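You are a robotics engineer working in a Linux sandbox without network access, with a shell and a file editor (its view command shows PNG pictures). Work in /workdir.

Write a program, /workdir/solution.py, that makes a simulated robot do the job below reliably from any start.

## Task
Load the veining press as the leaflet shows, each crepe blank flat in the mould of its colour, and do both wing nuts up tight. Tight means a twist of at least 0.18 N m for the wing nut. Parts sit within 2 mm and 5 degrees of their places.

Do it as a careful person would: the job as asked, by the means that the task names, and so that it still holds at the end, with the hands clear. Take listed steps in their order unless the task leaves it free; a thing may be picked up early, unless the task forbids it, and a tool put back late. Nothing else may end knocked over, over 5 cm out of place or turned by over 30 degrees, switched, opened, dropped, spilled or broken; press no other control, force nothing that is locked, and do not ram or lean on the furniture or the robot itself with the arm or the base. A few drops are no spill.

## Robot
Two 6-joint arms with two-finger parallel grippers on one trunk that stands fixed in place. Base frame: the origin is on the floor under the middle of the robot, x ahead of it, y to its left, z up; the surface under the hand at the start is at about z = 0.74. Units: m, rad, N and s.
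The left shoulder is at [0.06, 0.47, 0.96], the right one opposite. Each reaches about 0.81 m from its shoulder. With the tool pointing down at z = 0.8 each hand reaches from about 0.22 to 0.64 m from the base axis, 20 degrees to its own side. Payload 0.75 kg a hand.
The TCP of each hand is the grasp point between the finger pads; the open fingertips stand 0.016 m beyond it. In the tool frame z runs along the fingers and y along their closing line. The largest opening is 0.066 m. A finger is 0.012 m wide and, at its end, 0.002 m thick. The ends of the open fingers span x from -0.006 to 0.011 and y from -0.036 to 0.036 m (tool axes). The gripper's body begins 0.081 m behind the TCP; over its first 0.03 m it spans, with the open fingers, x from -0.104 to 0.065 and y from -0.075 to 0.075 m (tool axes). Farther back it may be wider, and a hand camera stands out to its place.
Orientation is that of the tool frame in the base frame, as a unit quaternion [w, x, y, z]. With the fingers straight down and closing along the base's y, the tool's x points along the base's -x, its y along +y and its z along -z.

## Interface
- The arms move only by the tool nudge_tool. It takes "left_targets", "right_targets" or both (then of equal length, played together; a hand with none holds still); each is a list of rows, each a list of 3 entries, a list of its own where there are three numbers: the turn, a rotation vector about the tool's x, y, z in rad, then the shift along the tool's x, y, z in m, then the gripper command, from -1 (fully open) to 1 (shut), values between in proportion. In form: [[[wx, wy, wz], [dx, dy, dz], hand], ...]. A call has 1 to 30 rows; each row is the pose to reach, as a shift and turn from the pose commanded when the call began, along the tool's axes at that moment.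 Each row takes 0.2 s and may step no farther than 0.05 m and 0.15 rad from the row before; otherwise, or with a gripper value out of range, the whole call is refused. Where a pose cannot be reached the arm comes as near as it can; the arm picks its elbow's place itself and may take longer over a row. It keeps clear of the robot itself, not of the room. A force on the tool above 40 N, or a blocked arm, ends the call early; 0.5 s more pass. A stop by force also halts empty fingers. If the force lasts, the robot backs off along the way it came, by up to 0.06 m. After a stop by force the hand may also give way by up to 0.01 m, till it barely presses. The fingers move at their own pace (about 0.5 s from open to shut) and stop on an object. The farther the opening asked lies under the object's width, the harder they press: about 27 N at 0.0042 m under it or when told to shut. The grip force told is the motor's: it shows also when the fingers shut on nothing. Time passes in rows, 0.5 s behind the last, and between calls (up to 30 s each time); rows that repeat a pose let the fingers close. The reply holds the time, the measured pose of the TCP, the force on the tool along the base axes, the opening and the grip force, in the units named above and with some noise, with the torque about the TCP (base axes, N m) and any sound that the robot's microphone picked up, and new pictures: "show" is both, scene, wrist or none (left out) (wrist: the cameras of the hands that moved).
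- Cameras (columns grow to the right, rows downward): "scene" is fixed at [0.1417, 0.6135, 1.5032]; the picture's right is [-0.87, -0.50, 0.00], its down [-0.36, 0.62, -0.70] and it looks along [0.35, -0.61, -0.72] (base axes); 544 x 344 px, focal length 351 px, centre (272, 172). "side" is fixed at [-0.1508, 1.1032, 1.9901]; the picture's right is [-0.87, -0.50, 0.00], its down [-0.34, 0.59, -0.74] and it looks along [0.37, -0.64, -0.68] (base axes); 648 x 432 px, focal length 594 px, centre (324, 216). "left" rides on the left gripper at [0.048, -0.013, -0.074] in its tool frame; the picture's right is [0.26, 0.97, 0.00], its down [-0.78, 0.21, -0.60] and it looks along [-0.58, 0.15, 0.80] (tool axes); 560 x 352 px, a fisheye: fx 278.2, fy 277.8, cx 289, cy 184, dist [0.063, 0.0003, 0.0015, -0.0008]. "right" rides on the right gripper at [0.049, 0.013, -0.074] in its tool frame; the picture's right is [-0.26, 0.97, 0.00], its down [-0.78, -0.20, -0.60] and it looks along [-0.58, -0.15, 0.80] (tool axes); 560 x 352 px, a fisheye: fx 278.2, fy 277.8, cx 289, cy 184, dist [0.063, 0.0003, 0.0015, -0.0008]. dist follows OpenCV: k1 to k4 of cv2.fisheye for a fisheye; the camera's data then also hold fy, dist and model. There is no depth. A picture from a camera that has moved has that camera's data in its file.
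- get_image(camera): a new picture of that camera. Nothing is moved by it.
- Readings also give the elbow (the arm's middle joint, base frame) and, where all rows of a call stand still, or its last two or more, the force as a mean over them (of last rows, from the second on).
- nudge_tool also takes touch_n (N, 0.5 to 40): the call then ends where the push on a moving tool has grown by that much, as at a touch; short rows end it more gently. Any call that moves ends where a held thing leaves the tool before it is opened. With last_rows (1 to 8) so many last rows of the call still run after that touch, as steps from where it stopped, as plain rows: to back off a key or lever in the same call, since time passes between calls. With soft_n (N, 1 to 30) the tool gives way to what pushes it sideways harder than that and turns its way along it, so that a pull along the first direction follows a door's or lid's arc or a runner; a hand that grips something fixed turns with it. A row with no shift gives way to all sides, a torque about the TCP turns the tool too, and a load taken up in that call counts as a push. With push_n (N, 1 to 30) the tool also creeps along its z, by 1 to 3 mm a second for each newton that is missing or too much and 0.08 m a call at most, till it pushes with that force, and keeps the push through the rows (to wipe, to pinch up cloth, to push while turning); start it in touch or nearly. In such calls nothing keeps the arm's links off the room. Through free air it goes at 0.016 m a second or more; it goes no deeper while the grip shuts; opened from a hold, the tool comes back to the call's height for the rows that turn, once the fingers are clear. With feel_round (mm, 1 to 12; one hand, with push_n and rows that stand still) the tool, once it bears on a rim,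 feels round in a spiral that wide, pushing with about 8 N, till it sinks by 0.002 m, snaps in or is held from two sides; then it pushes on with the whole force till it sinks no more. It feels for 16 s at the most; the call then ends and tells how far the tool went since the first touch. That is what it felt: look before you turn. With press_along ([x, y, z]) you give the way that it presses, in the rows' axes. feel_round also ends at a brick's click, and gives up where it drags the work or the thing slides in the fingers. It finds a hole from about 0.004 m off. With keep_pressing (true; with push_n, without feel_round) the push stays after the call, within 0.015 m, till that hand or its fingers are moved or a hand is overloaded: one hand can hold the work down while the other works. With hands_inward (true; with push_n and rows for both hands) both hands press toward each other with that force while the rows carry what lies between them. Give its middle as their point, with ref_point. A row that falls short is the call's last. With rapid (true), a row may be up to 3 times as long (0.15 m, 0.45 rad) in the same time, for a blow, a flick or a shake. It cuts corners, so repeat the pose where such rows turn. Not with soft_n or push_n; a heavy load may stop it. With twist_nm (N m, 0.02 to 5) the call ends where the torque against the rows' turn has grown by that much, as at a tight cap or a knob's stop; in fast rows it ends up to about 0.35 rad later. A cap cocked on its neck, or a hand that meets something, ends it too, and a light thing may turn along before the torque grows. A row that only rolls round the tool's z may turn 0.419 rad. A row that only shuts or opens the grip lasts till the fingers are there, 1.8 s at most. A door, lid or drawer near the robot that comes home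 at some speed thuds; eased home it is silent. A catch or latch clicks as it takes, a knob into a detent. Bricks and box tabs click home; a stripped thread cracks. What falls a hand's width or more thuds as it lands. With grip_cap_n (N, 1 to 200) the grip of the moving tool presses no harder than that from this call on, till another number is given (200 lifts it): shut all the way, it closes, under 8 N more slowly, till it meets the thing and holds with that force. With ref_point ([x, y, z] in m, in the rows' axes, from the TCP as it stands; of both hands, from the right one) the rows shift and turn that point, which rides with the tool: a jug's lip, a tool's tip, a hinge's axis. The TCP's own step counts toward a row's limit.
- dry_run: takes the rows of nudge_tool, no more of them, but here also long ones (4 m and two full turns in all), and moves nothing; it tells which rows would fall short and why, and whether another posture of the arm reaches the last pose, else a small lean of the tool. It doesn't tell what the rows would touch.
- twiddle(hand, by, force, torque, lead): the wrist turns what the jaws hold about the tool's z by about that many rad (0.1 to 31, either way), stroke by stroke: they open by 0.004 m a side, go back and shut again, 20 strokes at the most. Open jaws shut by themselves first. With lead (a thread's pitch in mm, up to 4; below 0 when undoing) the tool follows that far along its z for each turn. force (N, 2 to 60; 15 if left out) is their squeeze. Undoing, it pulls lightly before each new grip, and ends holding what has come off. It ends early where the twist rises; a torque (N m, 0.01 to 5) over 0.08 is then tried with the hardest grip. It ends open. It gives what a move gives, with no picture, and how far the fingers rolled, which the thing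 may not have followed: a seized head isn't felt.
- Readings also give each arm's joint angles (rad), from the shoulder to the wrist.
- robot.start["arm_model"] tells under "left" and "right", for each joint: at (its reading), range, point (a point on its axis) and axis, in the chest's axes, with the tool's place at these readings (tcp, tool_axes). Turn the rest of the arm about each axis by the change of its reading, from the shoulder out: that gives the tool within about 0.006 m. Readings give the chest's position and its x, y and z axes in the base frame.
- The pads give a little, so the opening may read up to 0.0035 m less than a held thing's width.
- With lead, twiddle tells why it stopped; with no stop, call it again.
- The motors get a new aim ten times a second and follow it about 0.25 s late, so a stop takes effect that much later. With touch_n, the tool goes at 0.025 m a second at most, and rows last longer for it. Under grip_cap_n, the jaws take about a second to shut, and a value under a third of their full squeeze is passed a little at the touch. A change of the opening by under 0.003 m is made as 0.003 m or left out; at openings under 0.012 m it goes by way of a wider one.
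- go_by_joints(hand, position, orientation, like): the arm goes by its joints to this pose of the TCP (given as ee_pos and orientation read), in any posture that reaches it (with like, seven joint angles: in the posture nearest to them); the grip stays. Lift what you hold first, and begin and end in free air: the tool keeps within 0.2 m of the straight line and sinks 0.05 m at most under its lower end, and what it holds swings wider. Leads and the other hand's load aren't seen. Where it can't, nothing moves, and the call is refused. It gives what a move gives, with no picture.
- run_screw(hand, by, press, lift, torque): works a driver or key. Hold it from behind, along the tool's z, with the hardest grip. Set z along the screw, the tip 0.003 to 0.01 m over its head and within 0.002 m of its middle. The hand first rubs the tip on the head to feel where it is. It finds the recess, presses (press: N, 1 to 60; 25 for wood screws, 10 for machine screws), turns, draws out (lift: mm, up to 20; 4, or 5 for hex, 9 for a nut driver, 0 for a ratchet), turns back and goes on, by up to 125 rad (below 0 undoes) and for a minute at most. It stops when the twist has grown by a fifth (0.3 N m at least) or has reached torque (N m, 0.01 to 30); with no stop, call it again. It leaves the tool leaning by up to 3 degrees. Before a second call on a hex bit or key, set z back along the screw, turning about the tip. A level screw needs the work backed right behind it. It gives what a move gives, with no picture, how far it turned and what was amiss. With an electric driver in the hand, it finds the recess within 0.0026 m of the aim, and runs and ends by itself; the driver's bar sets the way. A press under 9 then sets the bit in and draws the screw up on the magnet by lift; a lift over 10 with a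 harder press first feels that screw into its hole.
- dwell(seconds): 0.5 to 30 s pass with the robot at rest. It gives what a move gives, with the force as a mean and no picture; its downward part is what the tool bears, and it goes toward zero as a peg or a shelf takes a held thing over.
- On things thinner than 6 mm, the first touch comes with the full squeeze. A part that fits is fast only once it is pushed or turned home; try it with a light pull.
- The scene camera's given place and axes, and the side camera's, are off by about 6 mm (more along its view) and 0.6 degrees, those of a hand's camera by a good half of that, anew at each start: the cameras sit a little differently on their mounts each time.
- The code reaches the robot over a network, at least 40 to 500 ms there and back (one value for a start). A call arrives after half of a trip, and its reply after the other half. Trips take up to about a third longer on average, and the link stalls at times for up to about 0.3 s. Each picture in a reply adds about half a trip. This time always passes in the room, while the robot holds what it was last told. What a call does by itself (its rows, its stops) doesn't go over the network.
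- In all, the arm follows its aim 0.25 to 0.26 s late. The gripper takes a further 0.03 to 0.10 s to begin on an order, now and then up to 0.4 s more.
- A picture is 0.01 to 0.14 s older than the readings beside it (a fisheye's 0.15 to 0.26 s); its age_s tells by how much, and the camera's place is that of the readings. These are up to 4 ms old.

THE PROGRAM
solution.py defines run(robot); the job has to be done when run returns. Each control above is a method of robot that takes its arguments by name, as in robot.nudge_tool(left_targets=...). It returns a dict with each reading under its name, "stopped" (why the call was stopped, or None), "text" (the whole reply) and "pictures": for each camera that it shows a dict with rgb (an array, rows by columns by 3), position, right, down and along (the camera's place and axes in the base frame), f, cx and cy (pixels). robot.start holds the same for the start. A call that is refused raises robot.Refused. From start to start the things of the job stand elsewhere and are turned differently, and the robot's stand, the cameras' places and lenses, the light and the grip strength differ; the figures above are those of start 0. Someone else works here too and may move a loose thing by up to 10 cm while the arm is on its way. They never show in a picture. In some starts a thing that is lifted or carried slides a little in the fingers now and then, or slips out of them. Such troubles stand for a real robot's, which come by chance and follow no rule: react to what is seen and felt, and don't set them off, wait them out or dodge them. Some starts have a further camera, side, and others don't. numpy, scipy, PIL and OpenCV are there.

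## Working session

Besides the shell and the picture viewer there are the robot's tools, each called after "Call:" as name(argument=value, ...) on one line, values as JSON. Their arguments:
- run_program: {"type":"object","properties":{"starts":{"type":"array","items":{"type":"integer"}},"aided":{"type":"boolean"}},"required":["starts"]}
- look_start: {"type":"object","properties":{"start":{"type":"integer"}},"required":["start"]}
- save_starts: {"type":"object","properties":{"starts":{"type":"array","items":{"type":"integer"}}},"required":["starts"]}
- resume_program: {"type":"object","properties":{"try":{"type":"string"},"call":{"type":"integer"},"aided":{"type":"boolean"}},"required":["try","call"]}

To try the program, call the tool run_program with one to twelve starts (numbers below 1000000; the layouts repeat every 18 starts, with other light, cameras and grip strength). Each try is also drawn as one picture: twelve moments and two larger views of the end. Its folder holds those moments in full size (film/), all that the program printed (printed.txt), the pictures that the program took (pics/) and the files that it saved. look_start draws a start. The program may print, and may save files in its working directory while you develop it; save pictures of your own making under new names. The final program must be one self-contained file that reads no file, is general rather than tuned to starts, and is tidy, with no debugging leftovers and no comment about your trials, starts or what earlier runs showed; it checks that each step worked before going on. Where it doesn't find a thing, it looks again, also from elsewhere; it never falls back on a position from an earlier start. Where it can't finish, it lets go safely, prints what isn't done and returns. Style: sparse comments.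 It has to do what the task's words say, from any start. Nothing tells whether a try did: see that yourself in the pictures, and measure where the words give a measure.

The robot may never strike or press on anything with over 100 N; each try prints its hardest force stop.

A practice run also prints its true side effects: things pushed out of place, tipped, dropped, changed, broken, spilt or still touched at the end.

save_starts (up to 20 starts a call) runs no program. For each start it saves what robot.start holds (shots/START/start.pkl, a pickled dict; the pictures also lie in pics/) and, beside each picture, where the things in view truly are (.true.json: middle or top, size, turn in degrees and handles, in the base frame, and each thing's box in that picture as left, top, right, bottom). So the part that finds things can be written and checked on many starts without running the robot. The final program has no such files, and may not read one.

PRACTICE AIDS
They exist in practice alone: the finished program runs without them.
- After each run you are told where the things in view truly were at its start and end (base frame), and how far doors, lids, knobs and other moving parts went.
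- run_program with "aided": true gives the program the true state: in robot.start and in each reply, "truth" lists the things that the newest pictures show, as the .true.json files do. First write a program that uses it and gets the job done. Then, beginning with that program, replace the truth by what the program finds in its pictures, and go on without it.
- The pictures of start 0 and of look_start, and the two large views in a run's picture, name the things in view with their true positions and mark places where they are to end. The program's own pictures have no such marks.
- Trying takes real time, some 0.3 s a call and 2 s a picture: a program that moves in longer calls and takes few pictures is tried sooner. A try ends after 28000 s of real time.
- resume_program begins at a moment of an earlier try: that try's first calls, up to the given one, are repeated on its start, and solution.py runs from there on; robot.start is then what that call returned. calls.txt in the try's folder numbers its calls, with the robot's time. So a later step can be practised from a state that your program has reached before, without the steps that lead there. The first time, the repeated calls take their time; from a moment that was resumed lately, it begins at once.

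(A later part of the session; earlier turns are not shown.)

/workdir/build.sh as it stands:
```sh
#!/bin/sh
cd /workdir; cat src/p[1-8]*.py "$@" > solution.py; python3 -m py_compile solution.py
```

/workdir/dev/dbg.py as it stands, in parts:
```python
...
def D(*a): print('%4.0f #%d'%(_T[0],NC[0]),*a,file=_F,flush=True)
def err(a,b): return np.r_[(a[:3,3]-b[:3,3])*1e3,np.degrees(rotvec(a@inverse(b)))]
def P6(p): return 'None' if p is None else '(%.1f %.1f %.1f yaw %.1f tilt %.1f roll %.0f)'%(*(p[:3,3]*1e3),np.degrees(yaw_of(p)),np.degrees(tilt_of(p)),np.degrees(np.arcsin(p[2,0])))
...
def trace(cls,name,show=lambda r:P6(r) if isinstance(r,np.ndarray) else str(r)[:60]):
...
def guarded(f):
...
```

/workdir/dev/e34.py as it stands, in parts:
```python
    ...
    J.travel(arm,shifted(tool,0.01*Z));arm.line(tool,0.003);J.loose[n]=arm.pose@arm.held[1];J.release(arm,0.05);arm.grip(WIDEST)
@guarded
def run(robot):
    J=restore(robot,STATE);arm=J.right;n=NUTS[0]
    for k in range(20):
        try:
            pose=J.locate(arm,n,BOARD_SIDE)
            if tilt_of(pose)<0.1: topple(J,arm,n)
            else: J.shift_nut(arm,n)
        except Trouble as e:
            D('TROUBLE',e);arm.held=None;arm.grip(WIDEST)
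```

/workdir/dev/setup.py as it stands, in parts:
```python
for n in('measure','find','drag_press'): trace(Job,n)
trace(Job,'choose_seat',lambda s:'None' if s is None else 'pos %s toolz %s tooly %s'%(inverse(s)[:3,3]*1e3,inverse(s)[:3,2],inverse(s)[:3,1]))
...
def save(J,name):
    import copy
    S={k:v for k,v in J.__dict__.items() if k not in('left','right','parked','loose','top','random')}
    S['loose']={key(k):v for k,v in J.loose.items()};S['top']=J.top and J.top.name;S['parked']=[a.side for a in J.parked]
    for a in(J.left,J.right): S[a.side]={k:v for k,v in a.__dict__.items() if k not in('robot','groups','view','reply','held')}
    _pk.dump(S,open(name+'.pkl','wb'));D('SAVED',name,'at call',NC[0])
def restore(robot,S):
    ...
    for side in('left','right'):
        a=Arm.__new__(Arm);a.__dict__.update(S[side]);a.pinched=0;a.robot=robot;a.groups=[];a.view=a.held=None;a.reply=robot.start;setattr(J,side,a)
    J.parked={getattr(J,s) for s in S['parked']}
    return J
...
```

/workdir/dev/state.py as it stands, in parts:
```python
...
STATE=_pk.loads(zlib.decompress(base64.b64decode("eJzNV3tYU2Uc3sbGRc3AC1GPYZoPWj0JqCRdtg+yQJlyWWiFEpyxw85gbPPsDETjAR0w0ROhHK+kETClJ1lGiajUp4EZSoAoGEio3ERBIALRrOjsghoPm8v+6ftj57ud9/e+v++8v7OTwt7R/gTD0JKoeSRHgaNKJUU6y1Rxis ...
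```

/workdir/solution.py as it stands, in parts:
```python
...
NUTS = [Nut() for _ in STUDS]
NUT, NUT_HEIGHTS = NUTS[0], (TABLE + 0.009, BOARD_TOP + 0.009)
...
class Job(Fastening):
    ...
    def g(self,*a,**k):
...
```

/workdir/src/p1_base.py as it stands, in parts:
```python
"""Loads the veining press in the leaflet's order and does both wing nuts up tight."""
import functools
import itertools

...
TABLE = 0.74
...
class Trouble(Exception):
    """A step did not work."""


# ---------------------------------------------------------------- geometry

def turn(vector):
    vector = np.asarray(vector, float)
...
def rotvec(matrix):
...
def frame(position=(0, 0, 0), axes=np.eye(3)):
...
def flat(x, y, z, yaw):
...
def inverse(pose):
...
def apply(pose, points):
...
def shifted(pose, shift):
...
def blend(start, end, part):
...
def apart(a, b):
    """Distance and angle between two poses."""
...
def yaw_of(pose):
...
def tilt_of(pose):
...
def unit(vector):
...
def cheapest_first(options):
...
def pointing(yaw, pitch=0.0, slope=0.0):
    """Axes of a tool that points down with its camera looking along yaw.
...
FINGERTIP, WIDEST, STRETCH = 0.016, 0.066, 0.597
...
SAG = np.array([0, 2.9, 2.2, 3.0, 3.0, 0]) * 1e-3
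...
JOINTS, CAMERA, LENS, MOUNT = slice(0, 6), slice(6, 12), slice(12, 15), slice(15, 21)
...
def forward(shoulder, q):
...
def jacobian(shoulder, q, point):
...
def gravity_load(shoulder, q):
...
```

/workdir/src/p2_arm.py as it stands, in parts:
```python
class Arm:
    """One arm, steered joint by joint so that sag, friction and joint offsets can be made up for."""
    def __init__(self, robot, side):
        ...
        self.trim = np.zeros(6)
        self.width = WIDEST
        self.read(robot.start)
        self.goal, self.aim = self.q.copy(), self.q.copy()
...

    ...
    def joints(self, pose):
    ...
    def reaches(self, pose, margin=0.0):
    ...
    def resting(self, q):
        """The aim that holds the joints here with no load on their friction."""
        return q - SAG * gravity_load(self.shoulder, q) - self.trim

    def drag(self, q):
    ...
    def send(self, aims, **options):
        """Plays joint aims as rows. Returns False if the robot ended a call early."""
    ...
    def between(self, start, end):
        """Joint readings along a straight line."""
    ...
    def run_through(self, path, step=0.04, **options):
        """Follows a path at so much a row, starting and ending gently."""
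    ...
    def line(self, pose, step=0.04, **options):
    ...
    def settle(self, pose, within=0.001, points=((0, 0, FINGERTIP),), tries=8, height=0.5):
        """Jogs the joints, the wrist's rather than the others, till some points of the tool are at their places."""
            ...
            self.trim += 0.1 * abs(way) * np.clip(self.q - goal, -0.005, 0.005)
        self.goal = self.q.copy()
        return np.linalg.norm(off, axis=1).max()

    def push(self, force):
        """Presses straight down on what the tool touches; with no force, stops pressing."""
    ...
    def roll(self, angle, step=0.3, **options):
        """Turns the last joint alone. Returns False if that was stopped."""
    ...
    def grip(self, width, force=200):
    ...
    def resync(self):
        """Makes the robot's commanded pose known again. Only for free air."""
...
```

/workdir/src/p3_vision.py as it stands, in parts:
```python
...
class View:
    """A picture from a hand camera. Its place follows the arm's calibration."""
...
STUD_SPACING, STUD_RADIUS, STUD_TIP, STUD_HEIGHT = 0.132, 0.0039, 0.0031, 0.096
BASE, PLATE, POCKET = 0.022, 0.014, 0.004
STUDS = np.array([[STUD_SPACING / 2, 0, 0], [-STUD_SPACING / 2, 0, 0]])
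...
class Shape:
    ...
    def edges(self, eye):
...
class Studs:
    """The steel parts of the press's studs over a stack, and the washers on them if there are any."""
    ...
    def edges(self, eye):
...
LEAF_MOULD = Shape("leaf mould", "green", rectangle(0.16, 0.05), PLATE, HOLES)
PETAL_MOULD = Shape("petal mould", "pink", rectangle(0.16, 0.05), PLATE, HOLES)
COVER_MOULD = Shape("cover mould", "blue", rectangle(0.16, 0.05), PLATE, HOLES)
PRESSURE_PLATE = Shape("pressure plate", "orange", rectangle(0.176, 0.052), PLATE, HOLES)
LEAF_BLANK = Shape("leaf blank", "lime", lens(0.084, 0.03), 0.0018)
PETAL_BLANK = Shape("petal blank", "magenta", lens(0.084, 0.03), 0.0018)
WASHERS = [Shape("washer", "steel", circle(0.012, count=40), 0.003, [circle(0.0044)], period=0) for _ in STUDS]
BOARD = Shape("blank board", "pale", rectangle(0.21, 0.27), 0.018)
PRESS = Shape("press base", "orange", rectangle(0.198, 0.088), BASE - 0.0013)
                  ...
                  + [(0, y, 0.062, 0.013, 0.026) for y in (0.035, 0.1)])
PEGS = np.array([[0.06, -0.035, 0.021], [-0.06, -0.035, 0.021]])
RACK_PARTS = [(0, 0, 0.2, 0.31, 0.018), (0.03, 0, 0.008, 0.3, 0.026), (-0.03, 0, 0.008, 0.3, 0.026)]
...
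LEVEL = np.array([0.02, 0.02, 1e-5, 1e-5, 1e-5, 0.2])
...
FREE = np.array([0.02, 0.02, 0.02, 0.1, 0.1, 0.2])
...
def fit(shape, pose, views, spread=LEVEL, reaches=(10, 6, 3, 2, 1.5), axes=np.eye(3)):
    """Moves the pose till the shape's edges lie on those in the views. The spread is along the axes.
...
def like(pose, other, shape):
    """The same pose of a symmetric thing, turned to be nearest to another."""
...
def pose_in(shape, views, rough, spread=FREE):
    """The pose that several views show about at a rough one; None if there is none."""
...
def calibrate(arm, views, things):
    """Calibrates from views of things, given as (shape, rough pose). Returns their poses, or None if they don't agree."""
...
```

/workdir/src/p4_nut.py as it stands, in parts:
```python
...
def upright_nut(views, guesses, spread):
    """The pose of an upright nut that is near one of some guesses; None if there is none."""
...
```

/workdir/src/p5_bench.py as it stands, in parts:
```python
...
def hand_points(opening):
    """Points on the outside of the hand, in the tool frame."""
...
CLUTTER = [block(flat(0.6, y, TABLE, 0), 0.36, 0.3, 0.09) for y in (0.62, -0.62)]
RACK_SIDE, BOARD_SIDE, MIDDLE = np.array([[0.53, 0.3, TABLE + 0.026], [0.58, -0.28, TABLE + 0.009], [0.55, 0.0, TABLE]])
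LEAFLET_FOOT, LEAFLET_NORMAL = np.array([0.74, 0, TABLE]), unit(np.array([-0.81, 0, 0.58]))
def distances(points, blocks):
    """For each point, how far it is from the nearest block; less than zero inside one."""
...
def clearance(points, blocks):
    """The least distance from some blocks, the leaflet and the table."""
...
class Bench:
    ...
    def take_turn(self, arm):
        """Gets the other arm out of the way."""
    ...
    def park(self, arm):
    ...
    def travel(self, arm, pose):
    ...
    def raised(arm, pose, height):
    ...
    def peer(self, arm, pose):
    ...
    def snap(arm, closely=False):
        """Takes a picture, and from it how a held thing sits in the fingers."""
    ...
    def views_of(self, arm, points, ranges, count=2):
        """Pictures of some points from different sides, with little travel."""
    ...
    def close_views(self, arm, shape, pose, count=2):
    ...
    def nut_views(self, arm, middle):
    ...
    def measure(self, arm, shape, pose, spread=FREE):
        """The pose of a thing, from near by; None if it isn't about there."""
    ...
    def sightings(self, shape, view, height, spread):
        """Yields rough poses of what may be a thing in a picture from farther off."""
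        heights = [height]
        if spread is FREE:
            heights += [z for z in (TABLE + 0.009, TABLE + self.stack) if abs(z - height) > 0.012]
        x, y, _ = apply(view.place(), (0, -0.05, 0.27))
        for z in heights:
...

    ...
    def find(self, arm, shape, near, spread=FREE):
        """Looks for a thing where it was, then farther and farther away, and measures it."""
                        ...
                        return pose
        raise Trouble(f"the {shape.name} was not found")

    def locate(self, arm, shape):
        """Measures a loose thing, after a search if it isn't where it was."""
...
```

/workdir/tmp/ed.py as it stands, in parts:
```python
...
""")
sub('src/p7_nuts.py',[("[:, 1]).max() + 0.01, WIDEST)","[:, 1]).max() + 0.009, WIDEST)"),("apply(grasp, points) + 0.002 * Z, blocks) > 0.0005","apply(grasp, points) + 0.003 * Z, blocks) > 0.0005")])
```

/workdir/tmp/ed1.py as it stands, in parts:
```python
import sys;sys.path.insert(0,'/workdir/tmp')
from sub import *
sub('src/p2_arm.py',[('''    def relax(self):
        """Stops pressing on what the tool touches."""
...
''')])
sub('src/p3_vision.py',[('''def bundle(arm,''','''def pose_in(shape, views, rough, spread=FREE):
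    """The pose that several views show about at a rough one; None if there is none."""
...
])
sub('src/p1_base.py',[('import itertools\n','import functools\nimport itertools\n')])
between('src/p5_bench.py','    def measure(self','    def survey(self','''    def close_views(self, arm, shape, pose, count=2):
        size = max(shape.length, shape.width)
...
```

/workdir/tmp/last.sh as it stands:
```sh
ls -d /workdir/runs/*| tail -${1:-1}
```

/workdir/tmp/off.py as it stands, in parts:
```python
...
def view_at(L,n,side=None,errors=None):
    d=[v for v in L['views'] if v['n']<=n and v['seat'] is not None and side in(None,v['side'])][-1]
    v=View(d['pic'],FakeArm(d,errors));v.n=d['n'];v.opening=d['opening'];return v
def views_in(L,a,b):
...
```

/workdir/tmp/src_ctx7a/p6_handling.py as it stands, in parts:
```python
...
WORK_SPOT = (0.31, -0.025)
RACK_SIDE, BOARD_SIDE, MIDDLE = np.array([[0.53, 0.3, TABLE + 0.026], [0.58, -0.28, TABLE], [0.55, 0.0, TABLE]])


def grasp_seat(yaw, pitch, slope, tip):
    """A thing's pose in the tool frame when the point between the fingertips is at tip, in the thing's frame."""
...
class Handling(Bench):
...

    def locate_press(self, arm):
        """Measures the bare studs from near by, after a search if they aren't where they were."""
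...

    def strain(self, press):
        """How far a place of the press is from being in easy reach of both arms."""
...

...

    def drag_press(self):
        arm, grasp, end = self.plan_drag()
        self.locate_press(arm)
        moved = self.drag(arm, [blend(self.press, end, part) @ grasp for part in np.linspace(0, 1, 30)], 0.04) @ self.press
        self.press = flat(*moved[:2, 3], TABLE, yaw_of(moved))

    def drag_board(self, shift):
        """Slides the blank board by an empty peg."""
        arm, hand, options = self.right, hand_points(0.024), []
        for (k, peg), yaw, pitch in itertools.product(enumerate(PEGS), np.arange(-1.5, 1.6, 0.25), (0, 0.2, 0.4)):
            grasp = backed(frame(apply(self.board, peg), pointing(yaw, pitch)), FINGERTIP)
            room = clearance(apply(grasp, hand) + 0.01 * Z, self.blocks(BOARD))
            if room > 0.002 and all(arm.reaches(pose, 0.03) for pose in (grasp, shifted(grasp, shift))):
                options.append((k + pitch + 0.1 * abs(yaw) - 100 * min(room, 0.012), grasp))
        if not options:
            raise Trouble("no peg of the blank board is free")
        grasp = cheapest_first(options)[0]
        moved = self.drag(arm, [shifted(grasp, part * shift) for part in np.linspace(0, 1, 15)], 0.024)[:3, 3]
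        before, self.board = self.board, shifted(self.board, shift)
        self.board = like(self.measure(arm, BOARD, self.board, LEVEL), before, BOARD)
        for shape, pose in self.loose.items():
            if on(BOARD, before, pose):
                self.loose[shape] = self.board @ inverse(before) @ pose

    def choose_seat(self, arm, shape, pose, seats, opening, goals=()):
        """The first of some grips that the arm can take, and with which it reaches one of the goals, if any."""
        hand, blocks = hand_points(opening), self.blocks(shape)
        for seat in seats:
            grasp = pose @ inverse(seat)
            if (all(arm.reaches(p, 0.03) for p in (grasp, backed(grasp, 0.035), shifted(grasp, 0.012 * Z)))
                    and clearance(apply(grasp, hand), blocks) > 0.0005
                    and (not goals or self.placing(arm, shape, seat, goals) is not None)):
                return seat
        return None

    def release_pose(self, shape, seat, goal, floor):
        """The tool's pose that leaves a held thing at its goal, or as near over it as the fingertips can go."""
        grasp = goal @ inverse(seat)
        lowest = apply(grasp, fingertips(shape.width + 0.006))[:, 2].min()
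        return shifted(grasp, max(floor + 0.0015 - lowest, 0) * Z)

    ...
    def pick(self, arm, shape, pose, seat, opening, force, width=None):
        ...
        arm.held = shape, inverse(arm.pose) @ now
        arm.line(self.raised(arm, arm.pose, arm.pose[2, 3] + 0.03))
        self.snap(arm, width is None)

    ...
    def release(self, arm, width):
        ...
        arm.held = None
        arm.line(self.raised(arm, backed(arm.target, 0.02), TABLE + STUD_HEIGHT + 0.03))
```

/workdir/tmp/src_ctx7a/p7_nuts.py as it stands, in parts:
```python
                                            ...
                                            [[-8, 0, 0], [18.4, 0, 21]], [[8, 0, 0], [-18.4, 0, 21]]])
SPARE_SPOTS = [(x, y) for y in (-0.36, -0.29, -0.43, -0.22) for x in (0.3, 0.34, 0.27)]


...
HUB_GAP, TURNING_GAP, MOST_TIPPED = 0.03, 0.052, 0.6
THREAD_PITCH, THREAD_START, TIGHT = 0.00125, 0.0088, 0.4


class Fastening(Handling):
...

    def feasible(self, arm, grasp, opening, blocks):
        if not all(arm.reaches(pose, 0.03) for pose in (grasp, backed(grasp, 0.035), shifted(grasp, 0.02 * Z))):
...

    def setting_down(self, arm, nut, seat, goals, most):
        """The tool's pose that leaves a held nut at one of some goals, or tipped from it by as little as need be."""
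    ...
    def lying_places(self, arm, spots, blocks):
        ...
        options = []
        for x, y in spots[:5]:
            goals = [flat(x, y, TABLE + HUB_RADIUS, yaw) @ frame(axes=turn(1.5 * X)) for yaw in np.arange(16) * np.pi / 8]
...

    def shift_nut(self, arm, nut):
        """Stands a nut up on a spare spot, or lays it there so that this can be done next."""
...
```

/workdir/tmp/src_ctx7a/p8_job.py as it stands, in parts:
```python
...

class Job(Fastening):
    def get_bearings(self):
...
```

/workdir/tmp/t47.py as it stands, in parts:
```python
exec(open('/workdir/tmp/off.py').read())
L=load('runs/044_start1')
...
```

```bash
cd /workdir; cat > tmp/ed2.py <<'E'
import sys;sys.path.insert(0,'/workdir/tmp')
from sub import *
sub('src/p2_arm.py',[('''        self.goal = self.q.copy()
        levers = jacobian(self.shoulder, self.q, self.pose[:3, 3])[2]
        self.send([self.resting(self.q) - part * force * SAG * levers for part in (0.5, 1)])
''','''        self.goal, self.pressing = self.q.copy(), force
        self.send([(self.aim + self.resting(self.q)) / 2, self.resting(self.q)])
'''),
('''        return q - SAG * gravity_load(self.shoulder, q) - self.trim
''','''        load = gravity_load(self.shoulder, q)
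        if self.pressing:
            load += self.pressing * jacobian(self.shoulder, q, forward(self.shoulder, q)[:3, 3])[2]
        return q - SAG * load - self.trim
'''),
('''        self.width = WIDEST
''','''        self.width, self.pressing = WIDEST, 0
''')])
sub('src/p6_handling.py',[('''RACK_SIDE, BOARD_SIDE, MIDDLE = np.array([[0.53, 0.3, TABLE + 0.026], [0.58, -0.28, TABLE], [0.55, 0.0, TABLE]])
''','''SPARE_SPOTS = [(x, y) for y in (0.36, 0.29, 0.43, 0.22) for x in (0.3, 0.34, 0.27)]
OVER_STUDS = TABLE + STUD_HEIGHT + 0.03
''')])
between('src/p6_handling.py','    def locate_press(self','    def strain(self','''    def locate_top(self, arm):
        """Places the press by its uppermost part."""
        top, height = (self.top, self.stack - PLATE) if self.top else (PRESS, 0)
        rough = shifted(self.press, height * Z)
        found = self.measure(arm, top, rough, LEVEL)
        if found is None:
            found = self.find(arm, top, rough[:3, 3], LEVEL)
        self.press = like(shifted(found, -height * Z), self.press, PRESS)

    def locate_press(self, arm):
        """Measures the bare studs from near by, after a search if they aren't where they were."""
        studs = Studs(self.stack, STUDS[self.bare], len(self.washered) == 2)
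        spread = LEVEL if len(self.bare) == 2 else LEVEL * [1, 1, 1, 1, 1, 1e-4]
        for attempt in range(4):
            if attempt:
                self.locate_top(arm)
            points = apply(self.press, studs.edges(np.ones(3))[::4, :3])
            views = self.views_of(arm, points, (0.12, 0.2))
            pose, matched, seen = fit(studs, self.press, views, spread, (12, 8, 5, 3, 2, 1.5))
            if matched > 0.6 and seen > 0.6:
                self.press = pose
                return
        raise Trouble("the studs were not found")

''')
between('src/p6_handling.py','    def drag_press(self','    def choose_seat(self','''    def drag_press(self):
        """Slides the press by a stud till both arms reach it with ease."""
        for _ in range(4):
            if self.strain(self.press) < 0.008 or not self.bare:
                return
            arm, grasp, end = self.plan_drag()
            planned = self.press
            self.locate_press(arm)
            if apart(planned, self.press)[0] < 0.012:
                way = [blend(self.press, end, part) @ grasp for part in np.linspace(0, 1, 30)]
                moved = self.drag(arm, way, 0.04) @ self.press
                self.press = flat(*moved[:2, 3], TABLE, yaw_of(moved))
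                self.locate_top(arm)
        if self.strain(self.press) > 0.03:
            raise Trouble("the press would not come near")

    def locate_board(self):
        """Measures the blank board; what lies on it is taken to have gone along."""
        before, pose = self.board, self.measure(self.right, BOARD, self.board, LEVEL)
        if pose is None:
            pose = self.find(self.right, BOARD, before[:3, 3], LEVEL)
        self.carry_along(like(pose, before, BOARD))

    def carry_along(self, board):
        for shape, pose in self.loose.items():
            if on(BOARD, self.board, pose):
                self.loose[shape] = board @ inverse(self.board) @ pose
        self.board = board

    def drag_board(self, shift):
        """Slides the blank board by an empty peg."""
        arm, hand, options = self.right, hand_points(0.024), []
        for (k, peg), yaw, pitch in itertools.product(enumerate(PEGS), np.arange(-1.5, 1.6, 0.25), (0, 0.2, 0.4, 0.6)):
            grasp = backed(frame(apply(self.board, peg), pointing(yaw, pitch)), FINGERTIP - 0.003 * pitch)
            room = clearance(apply(grasp, hand) + 0.01 * Z, self.blocks(BOARD))
            if room > 0.002 and all(arm.reaches(pose, 0.03) for pose in (grasp, shifted(grasp, shift))):
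                options.append((k + pitch + 0.1 * abs(yaw) - 100 * min(room, 0.012), grasp))
        if not options:
            raise Trouble("no peg of the blank board is free")
        grasp = cheapest_first(options)[0]
        moved = self.drag(arm, [shifted(grasp, part * shift) for part in np.linspace(0, 1, 15)], 0.024)
        self.carry_along(shifted(self.board, (apply(moved, grasp[:3, 3]) - grasp[:3, 3]) * [1, 1, 0]))
        self.locate_board()

    def feasible(self, arm, grasp, opening, blocks):
        if not all(arm.reaches(pose, 0.03) for pose in (grasp, backed(grasp, 0.035), shifted(grasp, 0.02 * Z))):
            return False
        points = hand_points(opening)
        return (clearance(apply(grasp, points) + 0.003 * Z, blocks) > 0.0005
                and clearance(apply(grasp, points[points[:, 2] < -0.04]), blocks) > 0.008)

''')
sub('src/p6_handling.py',[('''        arm.line(self.raised(arm, arm.pose, arm.pose[2, 3] + 0.03))
''','''        arm.line(self.raised(arm, arm.pose, max(arm.pose[2, 3] + 0.03, OVER_STUDS * on(PRESS, self.press, now))))
'''),
('''        arm.line(self.raised(arm, backed(arm.target, 0.02), TABLE + STUD_HEIGHT + 0.03))
''','''        arm.line(self.raised(arm, backed(arm.target, 0.02), OVER_STUDS))
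        arm.grip(WIDEST)

    def spare_spots(self, arm, room, without=None):
        blocks = self.blocks(without)
        spots = np.array([(x, y * arm.sign, TABLE) for x, y in SPARE_SPOTS])
        return spots[distances(spots, blocks) > room]

    def put_aside(self, arm):
        """Lays a held thing on a free part of the table."""
        (shape, seat), blocks, opening = arm.held, self.blocks(), min(arm.pinched + 0.012, WIDEST)
        goals = [flat(*spot, yaw) for spot in self.spare_spots(arm, 0.03) for yaw in np.arange(12) * np.pi / 6]
        options = []
        for goal in goals:
            low, room = self.release_pose(shape, seat, goal, TABLE), distances(apply(goal, shape.hull), blocks).min()
            if room > 0.01 and self.feasible(arm, low, opening, blocks):
                options.append((0.01 * abs(arm.joints(low)[5]) - min(room, 0.04), (goal, low)))
        if not options:
            raise Trouble(f"there is no room to put the {shape.name} down")
        goal, low = cheapest_first(options)[0]
        self.travel(arm, shifted(low, 0.04 * Z))
        arm.line(low, 0.006)
        self.loose[shape] = goal
        self.release(arm, opening)

    def recover(self, arm):
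        """Gets a hand empty and clear of things after something went wrong."""
        if arm.pressing:
            arm.push(0)
        if arm.held is not None and (arm.width > 0 or arm.opening < 0.0008):
            pose = arm.pose @ arm.held[1]
            self.loose[arm.held[0]], arm.held = flat(*pose[:2, 3], TABLE, yaw_of(pose)), None
        if arm.held is None and arm.width == 0:
            arm.grip(min(arm.opening + 0.014, WIDEST))
        arm.run_through(arm.between(arm.pose, self.raised(arm, arm.pose, OVER_STUDS + 0.02)))
        arm.resync()
        if arm.held is not None:
            self.put_aside(arm)
        arm.grip(WIDEST)
''')])
sub('src/p7_nuts.py',[('''SPARE_SPOTS = [(x, y) for y in (-0.36, -0.29, -0.43, -0.22) for x in (0.3, 0.34, 0.27)]
''',''),
('''THREAD_PITCH, THREAD_START, TIGHT = 0.00125, 0.0088, 0.4
''','''THREAD_PITCH, WASHER, STROKE_END = 0.00125, 0.003, 2.7
TIGHT, TIGHT_ENOUGH = 0.35, 0.25
'''),
('''        for x, y in spots[:5]:''','''        for x, y, _ in spots[:5]:''')])
between('src/p7_nuts.py','    def feasible(self','    def setting_down(self','''    idle_torque = 0.1

''')
between('src/p7_nuts.py','    def shift_nut(self',None,'''    def put_aside(self, arm):
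        """Stands a held nut up on a spare spot, or lays it there so that this can be done next."""
        nut, seat = arm.held
        if nut not in NUTS:
            return super().put_aside(arm)
        spots = self.spare_spots(arm, 0.045)
        upright = [flat(*spot, yaw) for spot in spots for yaw in np.arange(16) * np.pi / 8]
        tool = self.setting_down(arm, nut, seat, upright, MOST_TIPPED + 0.1)
        if tool is None:
            tool = self.setting_down(arm, nut, seat, self.lying_places(arm, spots, self.blocks()), 1.6)
        if tool is None:
            raise Trouble("there is no room to put a wing nut down")
        self.travel(arm, shifted(tool, 0.02 * Z))
        arm.line(shifted(tool, 0.004 * Z))
        arm.settle(shifted(tool, 0.004 * Z), 0.001, tries=3, height=1)
        arm.line(shifted(tool, -0.001 * Z), 0.003)
        self.loose[nut] = arm.pose @ seat
        self.release(arm, jaw_gap(seat))

    def shift_nut(self, arm, nut):
        pose, blocks = self.loose[nut], self.blocks(nut)
        grips = cheapest_first((risk + (max(left_tipped(seat) - 0.45, 0) * 3 if left_tipped(seat) < MOST_TIPPED else 0.9)
                                + self.random.uniform(0, 0.05), (seat, width)) for risk, seat, width in nut_grips(pose))
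        seat, width = next((g for g in grips if self.feasible(arm, pose @ inverse(g[0]), jaw_gap(g[0]), blocks)), (None, None))
        if seat is None:
            raise Trouble("a wing nut can't be taken as it lies")
        self.pick(arm, nut, pose, seat, jaw_gap(seat), 7, width)
        self.put_aside(arm)

    def stand_nut(self, arm, nut):
        """Gets a nut upright to where it can be taken from straight above. Returns its pose and the grip."""
        for _ in range(5):
            pose = self.locate(arm, nut)
            level = flat(*pose[:3, 3], yaw_of(pose))
            seats = sorted(HUB_SEATS, key=lambda seat: abs(arm.joints(level @ inverse(seat))[5]))
            seat = self.choose_seat(arm, nut, level, seats, HUB_GAP) if tilt_of(pose) < 0.12 else None
            if seat is not None:
                return level, seat
            self.shift_nut(arm, nut)
        raise Trouble("a wing nut would not stand")

    def start_nut(self, arm, stud):
        """Sets a nut on a stud and gives it its first turn."""
        nut = NUTS[stud]
        self.pick(arm, nut, *self.stand_nut(arm, nut), HUB_GAP, 200)
        places = [flat(*STUDS[stud, :2], self.stack + WASHER, yaw) for yaw in np.arange(0, 2 * np.pi, 0.1)]
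        place = min(places, key=lambda place: abs(arm.joints(self.press @ place @ inverse(arm.held[1]))[5] + 2.6))
        self.thread(arm, place, 0.008)
        arm.push(7)
        arm.roll(STROKE_END - arm.goal[5], 0.2)
        arm.push(0)
        self.bare.remove(stud)
        self.release(arm, TURNING_GAP)

    def nut_on_stud(self, arm, stud):
        """The pose of the nut on a stud. If there is none, the stud counts as bare again."""
        for attempt in range(3):
            if attempt:
                self.locate_top(arm)
            rough = self.press @ frame(STUDS[stud] + (self.stack + WASHER + 0.003) * Z)
            guesses = [rough @ flat(0, 0, z, yaw) for z in (-0.002, 0.003) for yaw in np.arange(10) * np.pi / 10]
            pose = upright_nut(self.nut_views(arm, apply(rough, NUT.middle)), guesses, np.array([0.005] * 3 + [1e-5] * 2 + [0.2]))
            if pose is not None:
                return pose
        self.bare.append(stud)
        self.loose[NUTS[stud]] = flat(*rough[:2, 3], TABLE, 0)
        raise Trouble("a wing nut is not on its stud")

    @staticmethod
    def turning_grasp(arm, pose):
        """The grip on an upright nut's hub that leaves the most room to turn clockwise."""
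        grasps = [grasp for seat in HUB_SEATS for grasp in [pose @ inverse(seat)] if arm.reaches(grasp, 0.02)]
        if not grasps:
            raise Trouble("a stud is out of reach")
        return min(grasps, key=lambda grasp: arm.joints(grasp)[5])

    def reach_round(self, arm, pose):
        """Lowers the open fingers about a nut on its stud."""
        grasp = self.turning_grasp(arm, pose)
        self.take_turn(arm)
        arm.grip(TURNING_GAP)
        self.travel(arm, shifted(grasp, 0.03 * Z))
        arm.line(shifted(grasp, 0.001 * Z))

    def take_hold(self, arm, pose, force):
        """Centres the open fingers on the nut between them, grips it and presses. Returns its pose."""
        guesses = [pose @ flat(0, 0, 0, yaw) for yaw in (0, 0.25, -0.25)]
        now = upright_nut([self.snap(arm)], guesses, np.array([0.003] * 2 + [1e-5] * 3 + [0.2]))
        if now is None:
            raise Trouble("a wing nut is not between the fingers")
        grasp = min((now @ inverse(seat) for seat in HUB_SEATS), key=lambda grasp: apart(grasp, arm.pose)[1])
        arm.settle(grasp, 0.0007, tries=4)
        arm.grip(0)
        if abs(arm.opening - 0.015) > 0.003:
            raise Trouble("the fingers missed the hub of a wing nut")
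        arm.push(force)
        return now

    def run_down(self, arm, pose):
        """Turns a nut stroke by stroke. Returns whether it has met resistance."""
        self.reach_round(arm, pose)
        for _ in range(16):
            pose = self.take_hold(arm, pose, 7)
            angle = STROKE_END - arm.goal[5]
            free = arm.roll(angle, 0.2, twist_nm=0.15)
            if free:
                self.idle_torque = (self.idle_torque + np.clip(arm.torque, 0, 0.2)) / 2
            else:
                arm.aim = arm.q.copy()
            arm.push(0)
            arm.grip(TURNING_GAP)
            if not free:
                break
            pose = pose @ flat(0, 0, -THREAD_PITCH * angle / (2 * np.pi), -angle)
            pose[2, 3] = max(pose[2, 3], TABLE + self.stack + WASHER)
            arm.roll(-np.pi)
        arm.line(shifted(arm.pose, 0.035 * Z))
        arm.resync()
        arm.grip(WIDEST)
        return not free

    def tighten(self, arm, pose):
        """Turns a seated nut on in small steps. Returns whether it is tight."""
        self.reach_round(arm, pose)
        self.take_hold(arm, pose, 13)
        most = 0
        for _ in range(16):
            arm.roll(0.07)
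            most = max(most, arm.torque - self.idle_torque)
            if most > TIGHT:
                break
        arm.push(0)
        self.release(arm, TURNING_GAP)
        return most > TIGHT_ENOUGH

    def do_up(self, arm, stud, seated=False):
        for _ in range(6):
            pose = self.nut_on_stud(arm, stud)
            if not seated or pose[2, 3] > TABLE + self.stack + WASHER + 0.0025:
                seated = self.run_down(arm, pose)
            elif self.tighten(arm, pose):
                return
            else:
                seated = False
        raise Trouble("a wing nut would not go tight")

''')
between('src/p8_job.py','class Job(',None,'''def lies_at(pose, place, beside, above, tilt):
    off = inverse(place) @ pose
    return np.hypot(*off[:2, 3]) < beside and abs(off[2, 3]) < above and tilt_of(off) < tilt


class Job(Fastening):
    board_home = None

    def survey_right(self):
        """Calibrates the right arm on the blank board and the press, and notes what lies on its side."""
        arm = self.right
        for each in self.arms:
            each.resync()
        self.peer(arm, frame((0.36, -0.28, 1.0), pointing(0)))
        board, = self.calibrate(arm, [BOARD], BOARD_SIDE * [1, 1, 0] + TABLE * Z)
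        self.board = self.board_home = like(board, flat(0, 0, 0, -np.pi / 2), BOARD)
        self.press, = self.calibrate(arm, [PRESS], MIDDLE, 7)
        for shape, spot in zip([LEAF_BLANK, PETAL_BLANK, *WASHERS], STANDS):
            self.loose[shape] = self.board @ frame(spot)

    def note_nuts(self):
        """They are in the way of the next steps. One that isn't seen now is looked for again later."""
        for nut in NUTS:
            with contextlib.suppress(NotFound):
                self.locate(self.right, nut)

    def survey_left(self):
        """Calibrates the left arm on the moulds and the press, and brings it into the right one's frame."""
        arm, moulds = self.left, [PETAL_MOULD, LEAF_MOULD, COVER_MOULD]
        self.locate_top(self.right)
        self.peer(arm, frame((0.36, 0.28, 1.0), pointing(0)))
        poses = self.calibrate(arm, moulds, RACK_SIDE)
        shift = self.press[:3, 3] - self.calibrate(arm, [PRESS], self.press[:3, 3], 7)[0][:3, 3]
        if np.linalg.norm(shift) > 0.025:
            raise Trouble("the press has been moved")
        arm.errors[MOUNT][:3] += shift
        for group in arm.groups:
            group[0] = shifted(group[0], shift)
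        petal, leaf, cover = (shifted(pose, shift) for pose in poses)
        self.loose.update(zip(moulds, (petal, leaf, cover)))
        self.loose[PRESSURE_PLATE] = blend(petal, like(leaf, petal, LEAF_MOULD), 0.5)
        self.rack = flat(*(petal + cover)[:2, 3] / 2, TABLE, yaw_of(leaf))

    def bring_press(self):
        self.drag_press()
        for arm in (self.left, self.right):
            self.press, = self.calibrate(arm, [PRESS], self.press[:3, 3], 7)

    def bring_board(self):
        for _ in range(3):
            self.locate_board()
            toward = (self.right.shoulder - apply(self.board, STANDS[0])) * [1, 1, 0]
            if np.linalg.norm(toward) < 0.61:
                return
            self.drag_board(unit(toward) * (np.linalg.norm(toward) - 0.585))

    def return_board(self):
        self.locate_board()
        for _ in range(2):
            if apart(self.board, self.board_home)[0] > 0.025:
                self.drag_board(self.board_home[:3, 3] - self.board[:3, 3])

    def fetch(self, arm, shape, seats, opening, force, places):
        """Picks a measured thing up. Returns the one of its places in the press's frame that it can be brought to."""
        pose, goals = self.loose[shape], [self.press @ place for place in places]
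        seat = self.choose_seat(arm, shape, pose, seats, opening, goals)
        if seat is None:
            seat = self.choose_seat(arm, shape, pose, seats, opening)
        if seat is None:
            raise Trouble(f"the {shape.name} can't be taken as it lies")
        self.pick(arm, shape, pose, seat, opening, force)
        goal = self.placing(arm, shape, arm.held[1], goals)
        if goal is None:
            raise Trouble(f"the {shape.name} can't be brought to its place as it is held")
        return inverse(self.press) @ goal

    def slip_on(self, arm, shape, seats, opening, places):
        """Puts a plate or a washer over the studs and sees that it lies on the stack."""
        def seated():
            return lies_at(self.locate(arm, shape), self.press @ places[0], 0.008, 0.0025, 0.04 if shape.period else 0.15)

        if not seated():
            place = self.fetch(arm, shape, seats, opening, 200, places)
            self.thread(arm, place, 0.008 if shape.period else 0.007)
            arm.line(self.release_pose(shape, arm.held[1], self.press @ place, TABLE + self.stack), 0.006)
            self.loose[shape] = self.press @ place
            self.release(arm, opening)
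            if not seated():
                raise Trouble(f"the {shape.name} does not lie on the stack")
        del self.loose[shape]

    def stack_plate(self, shape):
        self.slip_on(self.left, shape, plate_seats(), WIDEST, [flat(0, 0, self.stack, yaw) for yaw in (0, np.pi)])
        self.stack, self.top = self.stack + PLATE, shape

    def put_washer(self, stud):
        places = [flat(*STUDS[stud, :2], self.stack, yaw) for yaw in np.arange(0, 6.2, 0.3)]
        self.slip_on(self.right, WASHERS[stud], washer_seats(), 0.04, places)
        self.washered.append(stud)

    def in_mould(self, arm, shape):
        """A blank's place in the uppermost mould and its pose there, if any, from the same pictures."""
        rough = self.press @ frame((0, 0, self.stack - PLATE))
        views = self.close_views(arm, self.top, rough, 3)
        mould = pose_in(self.top, views, rough)
        if mould is None:
            raise Trouble(f"the {self.top.name} is not where it was")
        place = shifted(flat(*mould[:3, 3], yaw_of(mould)), (PLATE - POCKET) * Z)
        return place, pose_in(shape, views, place)

    def drop_blank(self, arm, shape):
        places = [flat(0, 0, self.stack - POCKET, yaw) for yaw in (0, np.pi)]
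        place = self.fetch(arm, shape, blank_seats(), 0.042, 5, places)
        self.locate_top(arm)
        goal = self.press @ place
        self.travel(arm, shifted(goal, 0.025 * Z) @ inverse(arm.held[1]))
        for height in (0.006, 0.0):
            self.snap(arm)
            low = shifted(self.release_pose(shape, arm.held[1], goal, TABLE + self.stack), height * Z)
            arm.line(low)
            arm.settle(low, 0.0005 + height / 5, [arm.held[1][:3, 3]], 8, 0.4)
        self.note(goal, arm)
        self.loose[shape] = goal
        self.release(arm, 0.042)

    def slide_blank(self, arm, shape, pose, place):
        """Moves a blank under two fingertips."""
        level = flat(*pose[:3, 3], yaw_of(pose))
        seats = [grasp_seat(yaw, 0, 0, shape.height * Z) for yaw in (np.pi / 2, -np.pi / 2)]
        seat = min(seats, key=lambda seat: abs(arm.joints(level @ inverse(seat))[5]))
        touch = level @ inverse(seat)
        arm.grip(0.036)
        self.travel(arm, shifted(touch, 0.07 * Z))
        arm.line(shifted(touch, 0.004 * Z))
        arm.settle(shifted(touch, 0.003 * Z), 0.001, tries=3)
        arm.line(touch, 0.003)
        arm.push(4)
        goal = flat(*place[:2, 3], level[2, 3], yaw_of(place)) @ inverse(level) @ arm.pose
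        arm.settle(goal, 0.0004, fingertips(0.036)[:2], 6, 0.3)
        arm.push(0)
        arm.line(shifted(arm.pose, 0.005 * Z), 0.003)
        arm.line(self.raised(arm, arm.target, OVER_STUDS))
        arm.grip(WIDEST)

    def lay_blank(self, shape):
        arm, pocket = self.right, self.press @ frame((0, 0, self.stack - POCKET))
        if not lies_at(self.locate(arm, shape), pocket, 0.02, 0.006, 0.2):
            self.drop_blank(arm, shape)
        for attempt in range(8):
            place, pose = self.in_mould(arm, shape)
            if pose is None or not lies_at(pose, place, 0.02, 0.006, 0.2):
                break
            if lies_at(pose, place, 0.001 + 0.0001 * attempt, 0.002, 0.06) and abs(yaw_of(inverse(place) @ pose)) < 0.05:
                del self.loose[shape]
                return
            self.slide_blank(arm, shape, pose, place)
        raise Trouble(f"the {shape.name} does not lie flat in the middle of its mould")

    def put_nut(self, stud):
        if stud in self.bare:
            self.start_nut(self.right, stud)
        self.do_up(self.right, stud)
        self.locate_top(self.right)

    def check_nut(self, stud):
        self.do_up(self.right, stud, True)

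    def persist(self, step, *things):
        """Does a step, and again after a fresh look at the press whenever it goes wrong. Returns whether it is done."""
        for attempt in range(8):
            try:
                if attempt:
                    self.clear_hands()
                if attempt and self.top is not None:
                    self.locate_top(self.right)
                    self.drag_press()
                step(*things)
                return True
            except Exception as trouble:
                print(f"Trouble: {trouble}")
        return False

    def clear_hands(self):
        for arm in self.arms:
            if arm not in self.parked:
                self.recover(arm)

    def withdraw(self):
        self.clear_hands()
        for arm in self.arms:
            self.park(arm)


def run(robot):
    job = Job(robot)
    steps = [("survey of the blank board", job.survey_right),
             ("survey of the wing nuts", job.note_nuts),
             ("survey of the moulds", job.survey_left),
             ("press within reach", job.bring_press),
             ("blanks within reach", job.bring_board),
             ("leaf mould", job.stack_plate, LEAF_MOULD),
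             ("leaf blank", job.lay_blank, LEAF_BLANK),
             ("petal mould", job.stack_plate, PETAL_MOULD),
             ("petal blank", job.lay_blank, PETAL_BLANK),
             ("cover mould", job.stack_plate, COVER_MOULD),
             ("pressure plate", job.stack_plate, PRESSURE_PLATE),
             ("first washer", job.put_washer, 0),
             ("second washer", job.put_washer, 1),
             ("first wing nut", job.put_nut, 0),
             ("second wing nut", job.put_nut, 1),
             ("check of the first wing nut", job.check_nut, 0),
             ("blank board back in its place", job.return_board)]
    while steps and job.persist(*steps[0][1:]):
        steps.pop(0)
    if not job.persist(job.withdraw):
        steps.append(("hands clear",))
    print("Not done: " + ", ".join(step[0] for step in steps) if steps else "Done.")
''')
sub('src/p1_base.py',[('import functools\n','import contextlib\nimport functools\n'),('''    """A step did not work."""
''','''    """A step did not work."""


class NotFound(Trouble):
    """A thing was not seen anywhere.""" 
'''.replace('""" \n','"""\n'))])
sub('src/p5_bench.py',[('raise Trouble(f"the {shape.name} was not found")','raise NotFound(f"the {shape.name} was not found")')])
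sub('src/p3_vision.py',[('''PEGS = np''','''STANDS = np.array([[0, 0.1, 0.026], [0, 0.035, 0.026], [-0.06, -0.1, 0.026], [0.06, -0.1, 0.026]])
PEGS = np''')])
E
python3 tmp/ed2.py; ./build.sh; python3 -m pyflakes solution.py 2>&1 | head
```

```text
python3.13: No module named pyflakes
```

```bash
cd /workdir; df -h . | tail -1; du -sh runs; ls runs/044_start1/pics | head -5; ls runs/044_start1/pics | wc -l; du -sh runs/044_start1/*; head -5 runs/044_start1/calls.txt | cut -c1-150; cat > tmp/ed3.py <<'E'
import sys;sys.path.insert(0,'/workdir/tmp')
from sub import *
sub('src/p5_bench.py',[('[0.58, -0.28, TABLE + 0.009]','[0.58, -0.28, TABLE]'),
('''        heights = [height]
        if spread is FREE:
            heights += [z for z in (TABLE + 0.009, TABLE + self.stack) if abs(z - height) > 0.012]
''','''        heights = [height]
        if spread is FREE:
            heights = [TABLE + 0.009] + [z for z in (height, TABLE + self.stack) if z > TABLE + 0.021]
''')])
sub('src/p6_handling.py',[('''    def drag_press(self):
        """Slides the press by a stud till both arms reach it with ease."""
        for _ in range(4):
            if self.strain(self.press) < 0.008 or not self.bare:
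''','''    def drag_press(self, allowed=0.025):
        """Slides the press by a stud, unless both arms reach it with ease."""
        for _ in range(4):
            if self.strain(self.press) < allowed or not self.bare:
''')])
sub('src/p7_nuts.py',[('''        nut = NUTS[stud]
        self.pick(''','''        nut = NUTS[stud]
        self.drag_press()
        self.pick(''')])
sub('src/p8_job.py',[('BOARD_SIDE * [1, 1, 0] + TABLE * Z','BOARD_SIDE'),
('''        self.drag_press()
        for arm in (self.left''','''        self.drag_press(0.008)
        for arm in (self.left'''),
('''        pose, goals = self.loose[shape], [''','''        self.drag_press()
        pose, goals = self.loose[shape], ['''),
('''                if attempt and self.top is not None:
                    self.locate_top(self.right)
                    self.drag_press()
''',''),
('"""Does a step, and again after a fresh look at the press whenever it goes wrong. Returns whether it is done."""','"""Does a step, and again with empty hands whenever it goes wrong. Returns whether it is done."""'),
('''        if mould is None:
''','''        if mould is None:
            self.locate_top(arm)
'''),
('''def lies_at(pose, place, beside, above, tilt):
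    off = inverse(place) @ pose
    return np.hypot(*off[:2, 3]) < beside and abs(off[2, 3]) < above and tilt_of(off) < tilt
''','''def lies_at(shape, pose, place, beside, above, angle):
    off = inverse(place) @ like(pose, place, shape)
    return np.hypot(*off[:2, 3]) < beside and abs(off[2, 3]) < above and np.linalg.norm(rotvec(off)) < angle
'''),
('lies_at(self.locate(arm, shape), self.press @ places[0], 0.008, 0.0025, 0.04 if shape.period else 0.15)','lies_at(shape, self.locate(arm, shape), self.press @ places[0], 0.008, 0.0025, 0.15)'),
('lies_at(self.locate(arm, shape), pocket, 0.02, 0.006, 0.2)','lies_at(shape, self.locate(arm, shape), pocket, 0.02, 0.006, 0.5)'),
('lies_at(pose, place, 0.02, 0.006, 0.2)','lies_at(shape, pose, place, 0.02, 0.006, 0.5)'),
('lies_at(pose, place, 0.001 + 0.0001 * attempt, 0.002, 0.06) and abs(yaw_of(inverse(place) @ pose)) < 0.05:','lies_at(shape, pose, place, 0.001 + 0.0001 * attempt, 0.002, 0.06):'),
])
sub('dev/setup.py',[("for n in('measure','find','drag_press'): trace(Job,n)","for n in('measure','find','nut_on_stud','run_down','tighten','put_aside','recover','locate_top','drag'): trace(Job,n)"),
("if k not in('left','right','parked'","if k not in('left','right','arms','parked'"),
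("a.pinched=0;","a.pinched=a.pressing=0;"),
("    J.parked={","    J.arms=J.left,J.right\n    J.parked={"),
("    S={k:v for k,v in J.__dict__","    S={k:v for k,v in J.__dict__"),
])
open('dev/setup.py','a').write('''
_persist=Job.persist
def _ps(self,step,*things):
    def st(*a):
        try: step(*a)
        except Trouble as e: D('!! TROUBLE',e);raise
        except Exception: D('!! ERROR',_tb.format_exc());raise
    name=step.__name__+''.join('_'+getattr(t,'name',str(t)).replace(' ','_') for t in things)
    r=_persist(self,st,*things);D('==',name,'OK' if r else 'FAILED');
    if 'truth' in self.right.robot.start and step.__name__=='lay_blank': TT(self,things[0].name[:4],'base')
    if 'truth' in self.right.robot.start and step.__name__=='withdraw': TT(self,'')
    save(self,name);return r
Job.persist=_ps
_im=Job.in_mould
def _i(self,arm,shape):
    place,pose=_im(self,arm,shape);D('in_mould',P6(place),None if pose is None else err(inverse(place)@like(pose,place,shape),np.eye(4)));return place,pose
Job.in_mould=_i
_th=Job.take_hold
def _t(self,arm,pose,force):
    r=_th(self,arm,pose,force);D('   hold',err(r,pose)[[0,1,5]],'z %.1f'%(r[2,3]*1e3),'open %.1f q6 %.2f'%(arm.opening*1e3,arm.q[5]),'hand',((arm.pose@HUB_SEATS[0])[:3,3]-r[:3,3])*1e3,'F',arm.reply['right_contact_force'],'idle %.2f'%self.idle_torque);return r
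Job.take_hold=_t
_ro=Arm.roll
def _rr(self,a,*b,**k):
    r=_ro(self,a,*b,**k)
    if 0<a<0.1 or not r: D('      roll %.2f'%self.q[5],self.torque)
    return r
Arm.roll=_rr
''')
sub('dev/setup.py',[("D('SAVED',name,'at call',NC[0])","0")])
sub('dev/dbg.py',[("pic=p,","pic=dict(p,rgb=cv2.imencode('.png',np.asarray(p['rgb'],np.uint8))[1]),")])
sub('tmp/off.py',[("    v=View(d['pic'],","    if np.ndim(d['pic']['rgb'])<3: d=dict(d,pic=dict(d['pic'],rgb=cv2.imdecode(d['pic']['rgb'],1)))\n    v=View(d['pic'],")])
open('dev/full.py','w').write('\nrun=guarded(run)\n')
open('dev/e35.py','w').write('''
@guarded
def run(robot):
    J=restore(robot,STATE);arm=J.right;b=LEAF_BLANK
    J.loose.pop(b,None)
    for k,d in enumerate([(0,0),(1.5,1.5),(0,0),(-2,1),(0,0),(0,-1.5),(0,0)]):
        place,pose=J.in_mould(arm,b);TT(J,'leaf')
        J.slide_blank(arm,b,pose,place@flat(d[0]*1e-3,d[1]*1e-3,0,0));D('slid to',d)
    J.in_mould(arm,b);TT(J,'leaf')
    # a blank on the bare table
    b=PETAL_BLANK
    for k in range(4):
        try:
            pose=J.locate(arm,b);seat=J.choose_seat(arm,b,pose,blank_seats(),0.042)
            J.pick(arm,b,pose,seat,0.042,5);J.put_aside(arm)
        except Trouble as e: D('TROUBLE',e);J.recover(arm)
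    b=WASHERS[0];J.loose[b]=J.board@frame(STANDS[2])
    for k in range(4):
        try:
            pose=J.locate(arm,b);seat=J.choose_seat(arm,b,pose,washer_seats(),0.04)
            J.pick(arm,b,pose,seat,0.04,200);J.put_aside(arm)
        except Trouble as e: D('TROUBLE',e);J.recover(arm)
''')
E
python3 tmp/ed3.py; python3 tmp/emb.py runs/044_start1/s2.pkl; ./build.sh dev/dbg.py dev/setup.py dev/state.py dev/e35.py
```

```text
/dev/vda        252G  3.8G   78G   5% /
2.4G	runs
000_left.json
000_left.png
000_right.json
000_right.png
000_scene.json
418
12K	runs/044_start1/calls.txt
12K	runs/044_start1/dbg.txt
2.7M	runs/044_start1/film
1.5M	runs/044_start1/film.png
116M	runs/044_start1/log.pkl
57M	runs/044_start1/pics
0	runs/044_start1/printed.txt
4.0K	runs/044_start1/s0.pkl
4.0K	runs/044_start1/s1.pkl
4.0K	runs/044_start1/s2.pkl
4.0K	runs/044_start1/s3.pkl
4.0K	runs/044_start1/s4.pkl
4.0K	runs/044_start1/s5.pkl
80K	runs/044_start1/solution.py
1 0.8 s go_by_joints
2 1.7 s go_by_joints
3 5.4 s nudge_tool
4 7.2 s nudge_tool
5 8.1 s nudge_tool
```

Call:
resume_program(try="044_start1", call=266, aided=true)

```text
start 1: the program ran to its end; ended at 598 s after 10 calls; force stops 0; side effects: none; picture: runs/052_start1/film.png
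truly, at the start (base frame, m): veining press base middle [0.534, 0.103, 0.788], turned -11.0 degrees; leaf mould middle [0.564, 0.377, 0.773], turned -86.0 degrees; wired leaf blank middle [0.682, -0.205, 0.767], turned -90.0 degrees; petal mould middle [0.412, 0.366, 0.773], turned -86.0 degrees; wired petal blank middle [0.617, -0.205, 0.767], turned -90.0 degrees; cover mould middle [0.64, 0.383, 0.773], turned -86.0 degrees; pressure plate middle [0.488, 0.371, 0.773], turned -86.0 degrees; thick washer middle [0.481, -0.145, 0.767], turned -90.0 degrees; thick washer middle [0.482, -0.265, 0.767], turned -90.0 degrees; wing nut middle [0.532, -0.089, 0.75], turned 25.0 degrees; wing nut middle [0.51, -0.302, 0.766], turned -11.0 degrees; blank board middle [0.582, -0.205, 0.755], turned -90.0 degrees; blue linen napkin middle [0.527, -0.51, 0.76], its own corners [[0.515, -0.512, 0.741], [0.455, -0.566, 0.741], [0.544, -0.542, 0.787], [0.643, -0.487, 0.741]], 16% lying open
truly, at the end (base frame, m): veining press base middle [0.33, 0.004, 0.788], turned -17.0 degrees; leaf mould middle [0.331, 0.004, 0.769], turned 163.0 degrees; wired leaf blank middle [0.332, 0.003, 0.773], turned -17.0 degrees; petal mould middle [0.412, 0.366, 0.773], turned -86.0 degrees; wired petal blank middle [0.539, -0.25, 0.767], turned -97.0 degrees; cover mould middle [0.64, 0.383, 0.773], turned -86.0 degrees; pressure plate middle [0.488, 0.371, 0.773], turned -86.0 degrees; thick washer middle [0.414, -0.174, 0.767], turned -98.0 degrees; thick washer middle [0.398, -0.293, 0.767], turned -97.0 degrees; wing nut middle [0.532, -0.089, 0.75], turned 25.0 degrees; wing nut middle [0.419, -0.332, 0.766], turned -18.0 degrees; blank board middle [0.504, -0.246, 0.755], turned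 -97.0 degrees; mould board middle [0.526, 0.374, 0.753], turned -86.0 degrees; yellow t-shirt middle [0.568, 0.668, 0.775], its own corners (two of the hem, then the upper outer ends) [[0.628, 0.693, 0.741], [0.577, 0.646, 0.741], [0.464, 0.68, 0.742], [0.544, 0.708, 0.741]], the middle of its top edge [0.552, 0.689, 0.817], 17% lying open
```

```bash
cd /workdir; cat $(sh tmp/last.sh)/dbg.txt | cut -c1-220
```

```text
 598 #10 in_mould (330.3 6.2 772.1 yaw 163.6 tilt 0.0 roll 0) [-0.68  0.51  0.43  0.33  0.16  0.11]
 598 #10 Traceback (most recent call last):
  File "solution.py", line 1977, in run
    try: f(robot)
         ~^^^^^^^
  File "solution.py", line 2070, in run
    place,pose=J.in_mould(arm,b);TT(J,'leaf')
                                 ^^
NameError: name 'TT' is not defined. Did you mean: '_T'?

 598 #10 cpu 1
```

```bash
cd /workdir; sed -n 2,4p dev/e29.py >> dev/setup.py; ./build.sh dev/dbg.py dev/setup.py dev/state.py dev/e35.py
```

```text
(no output)
```

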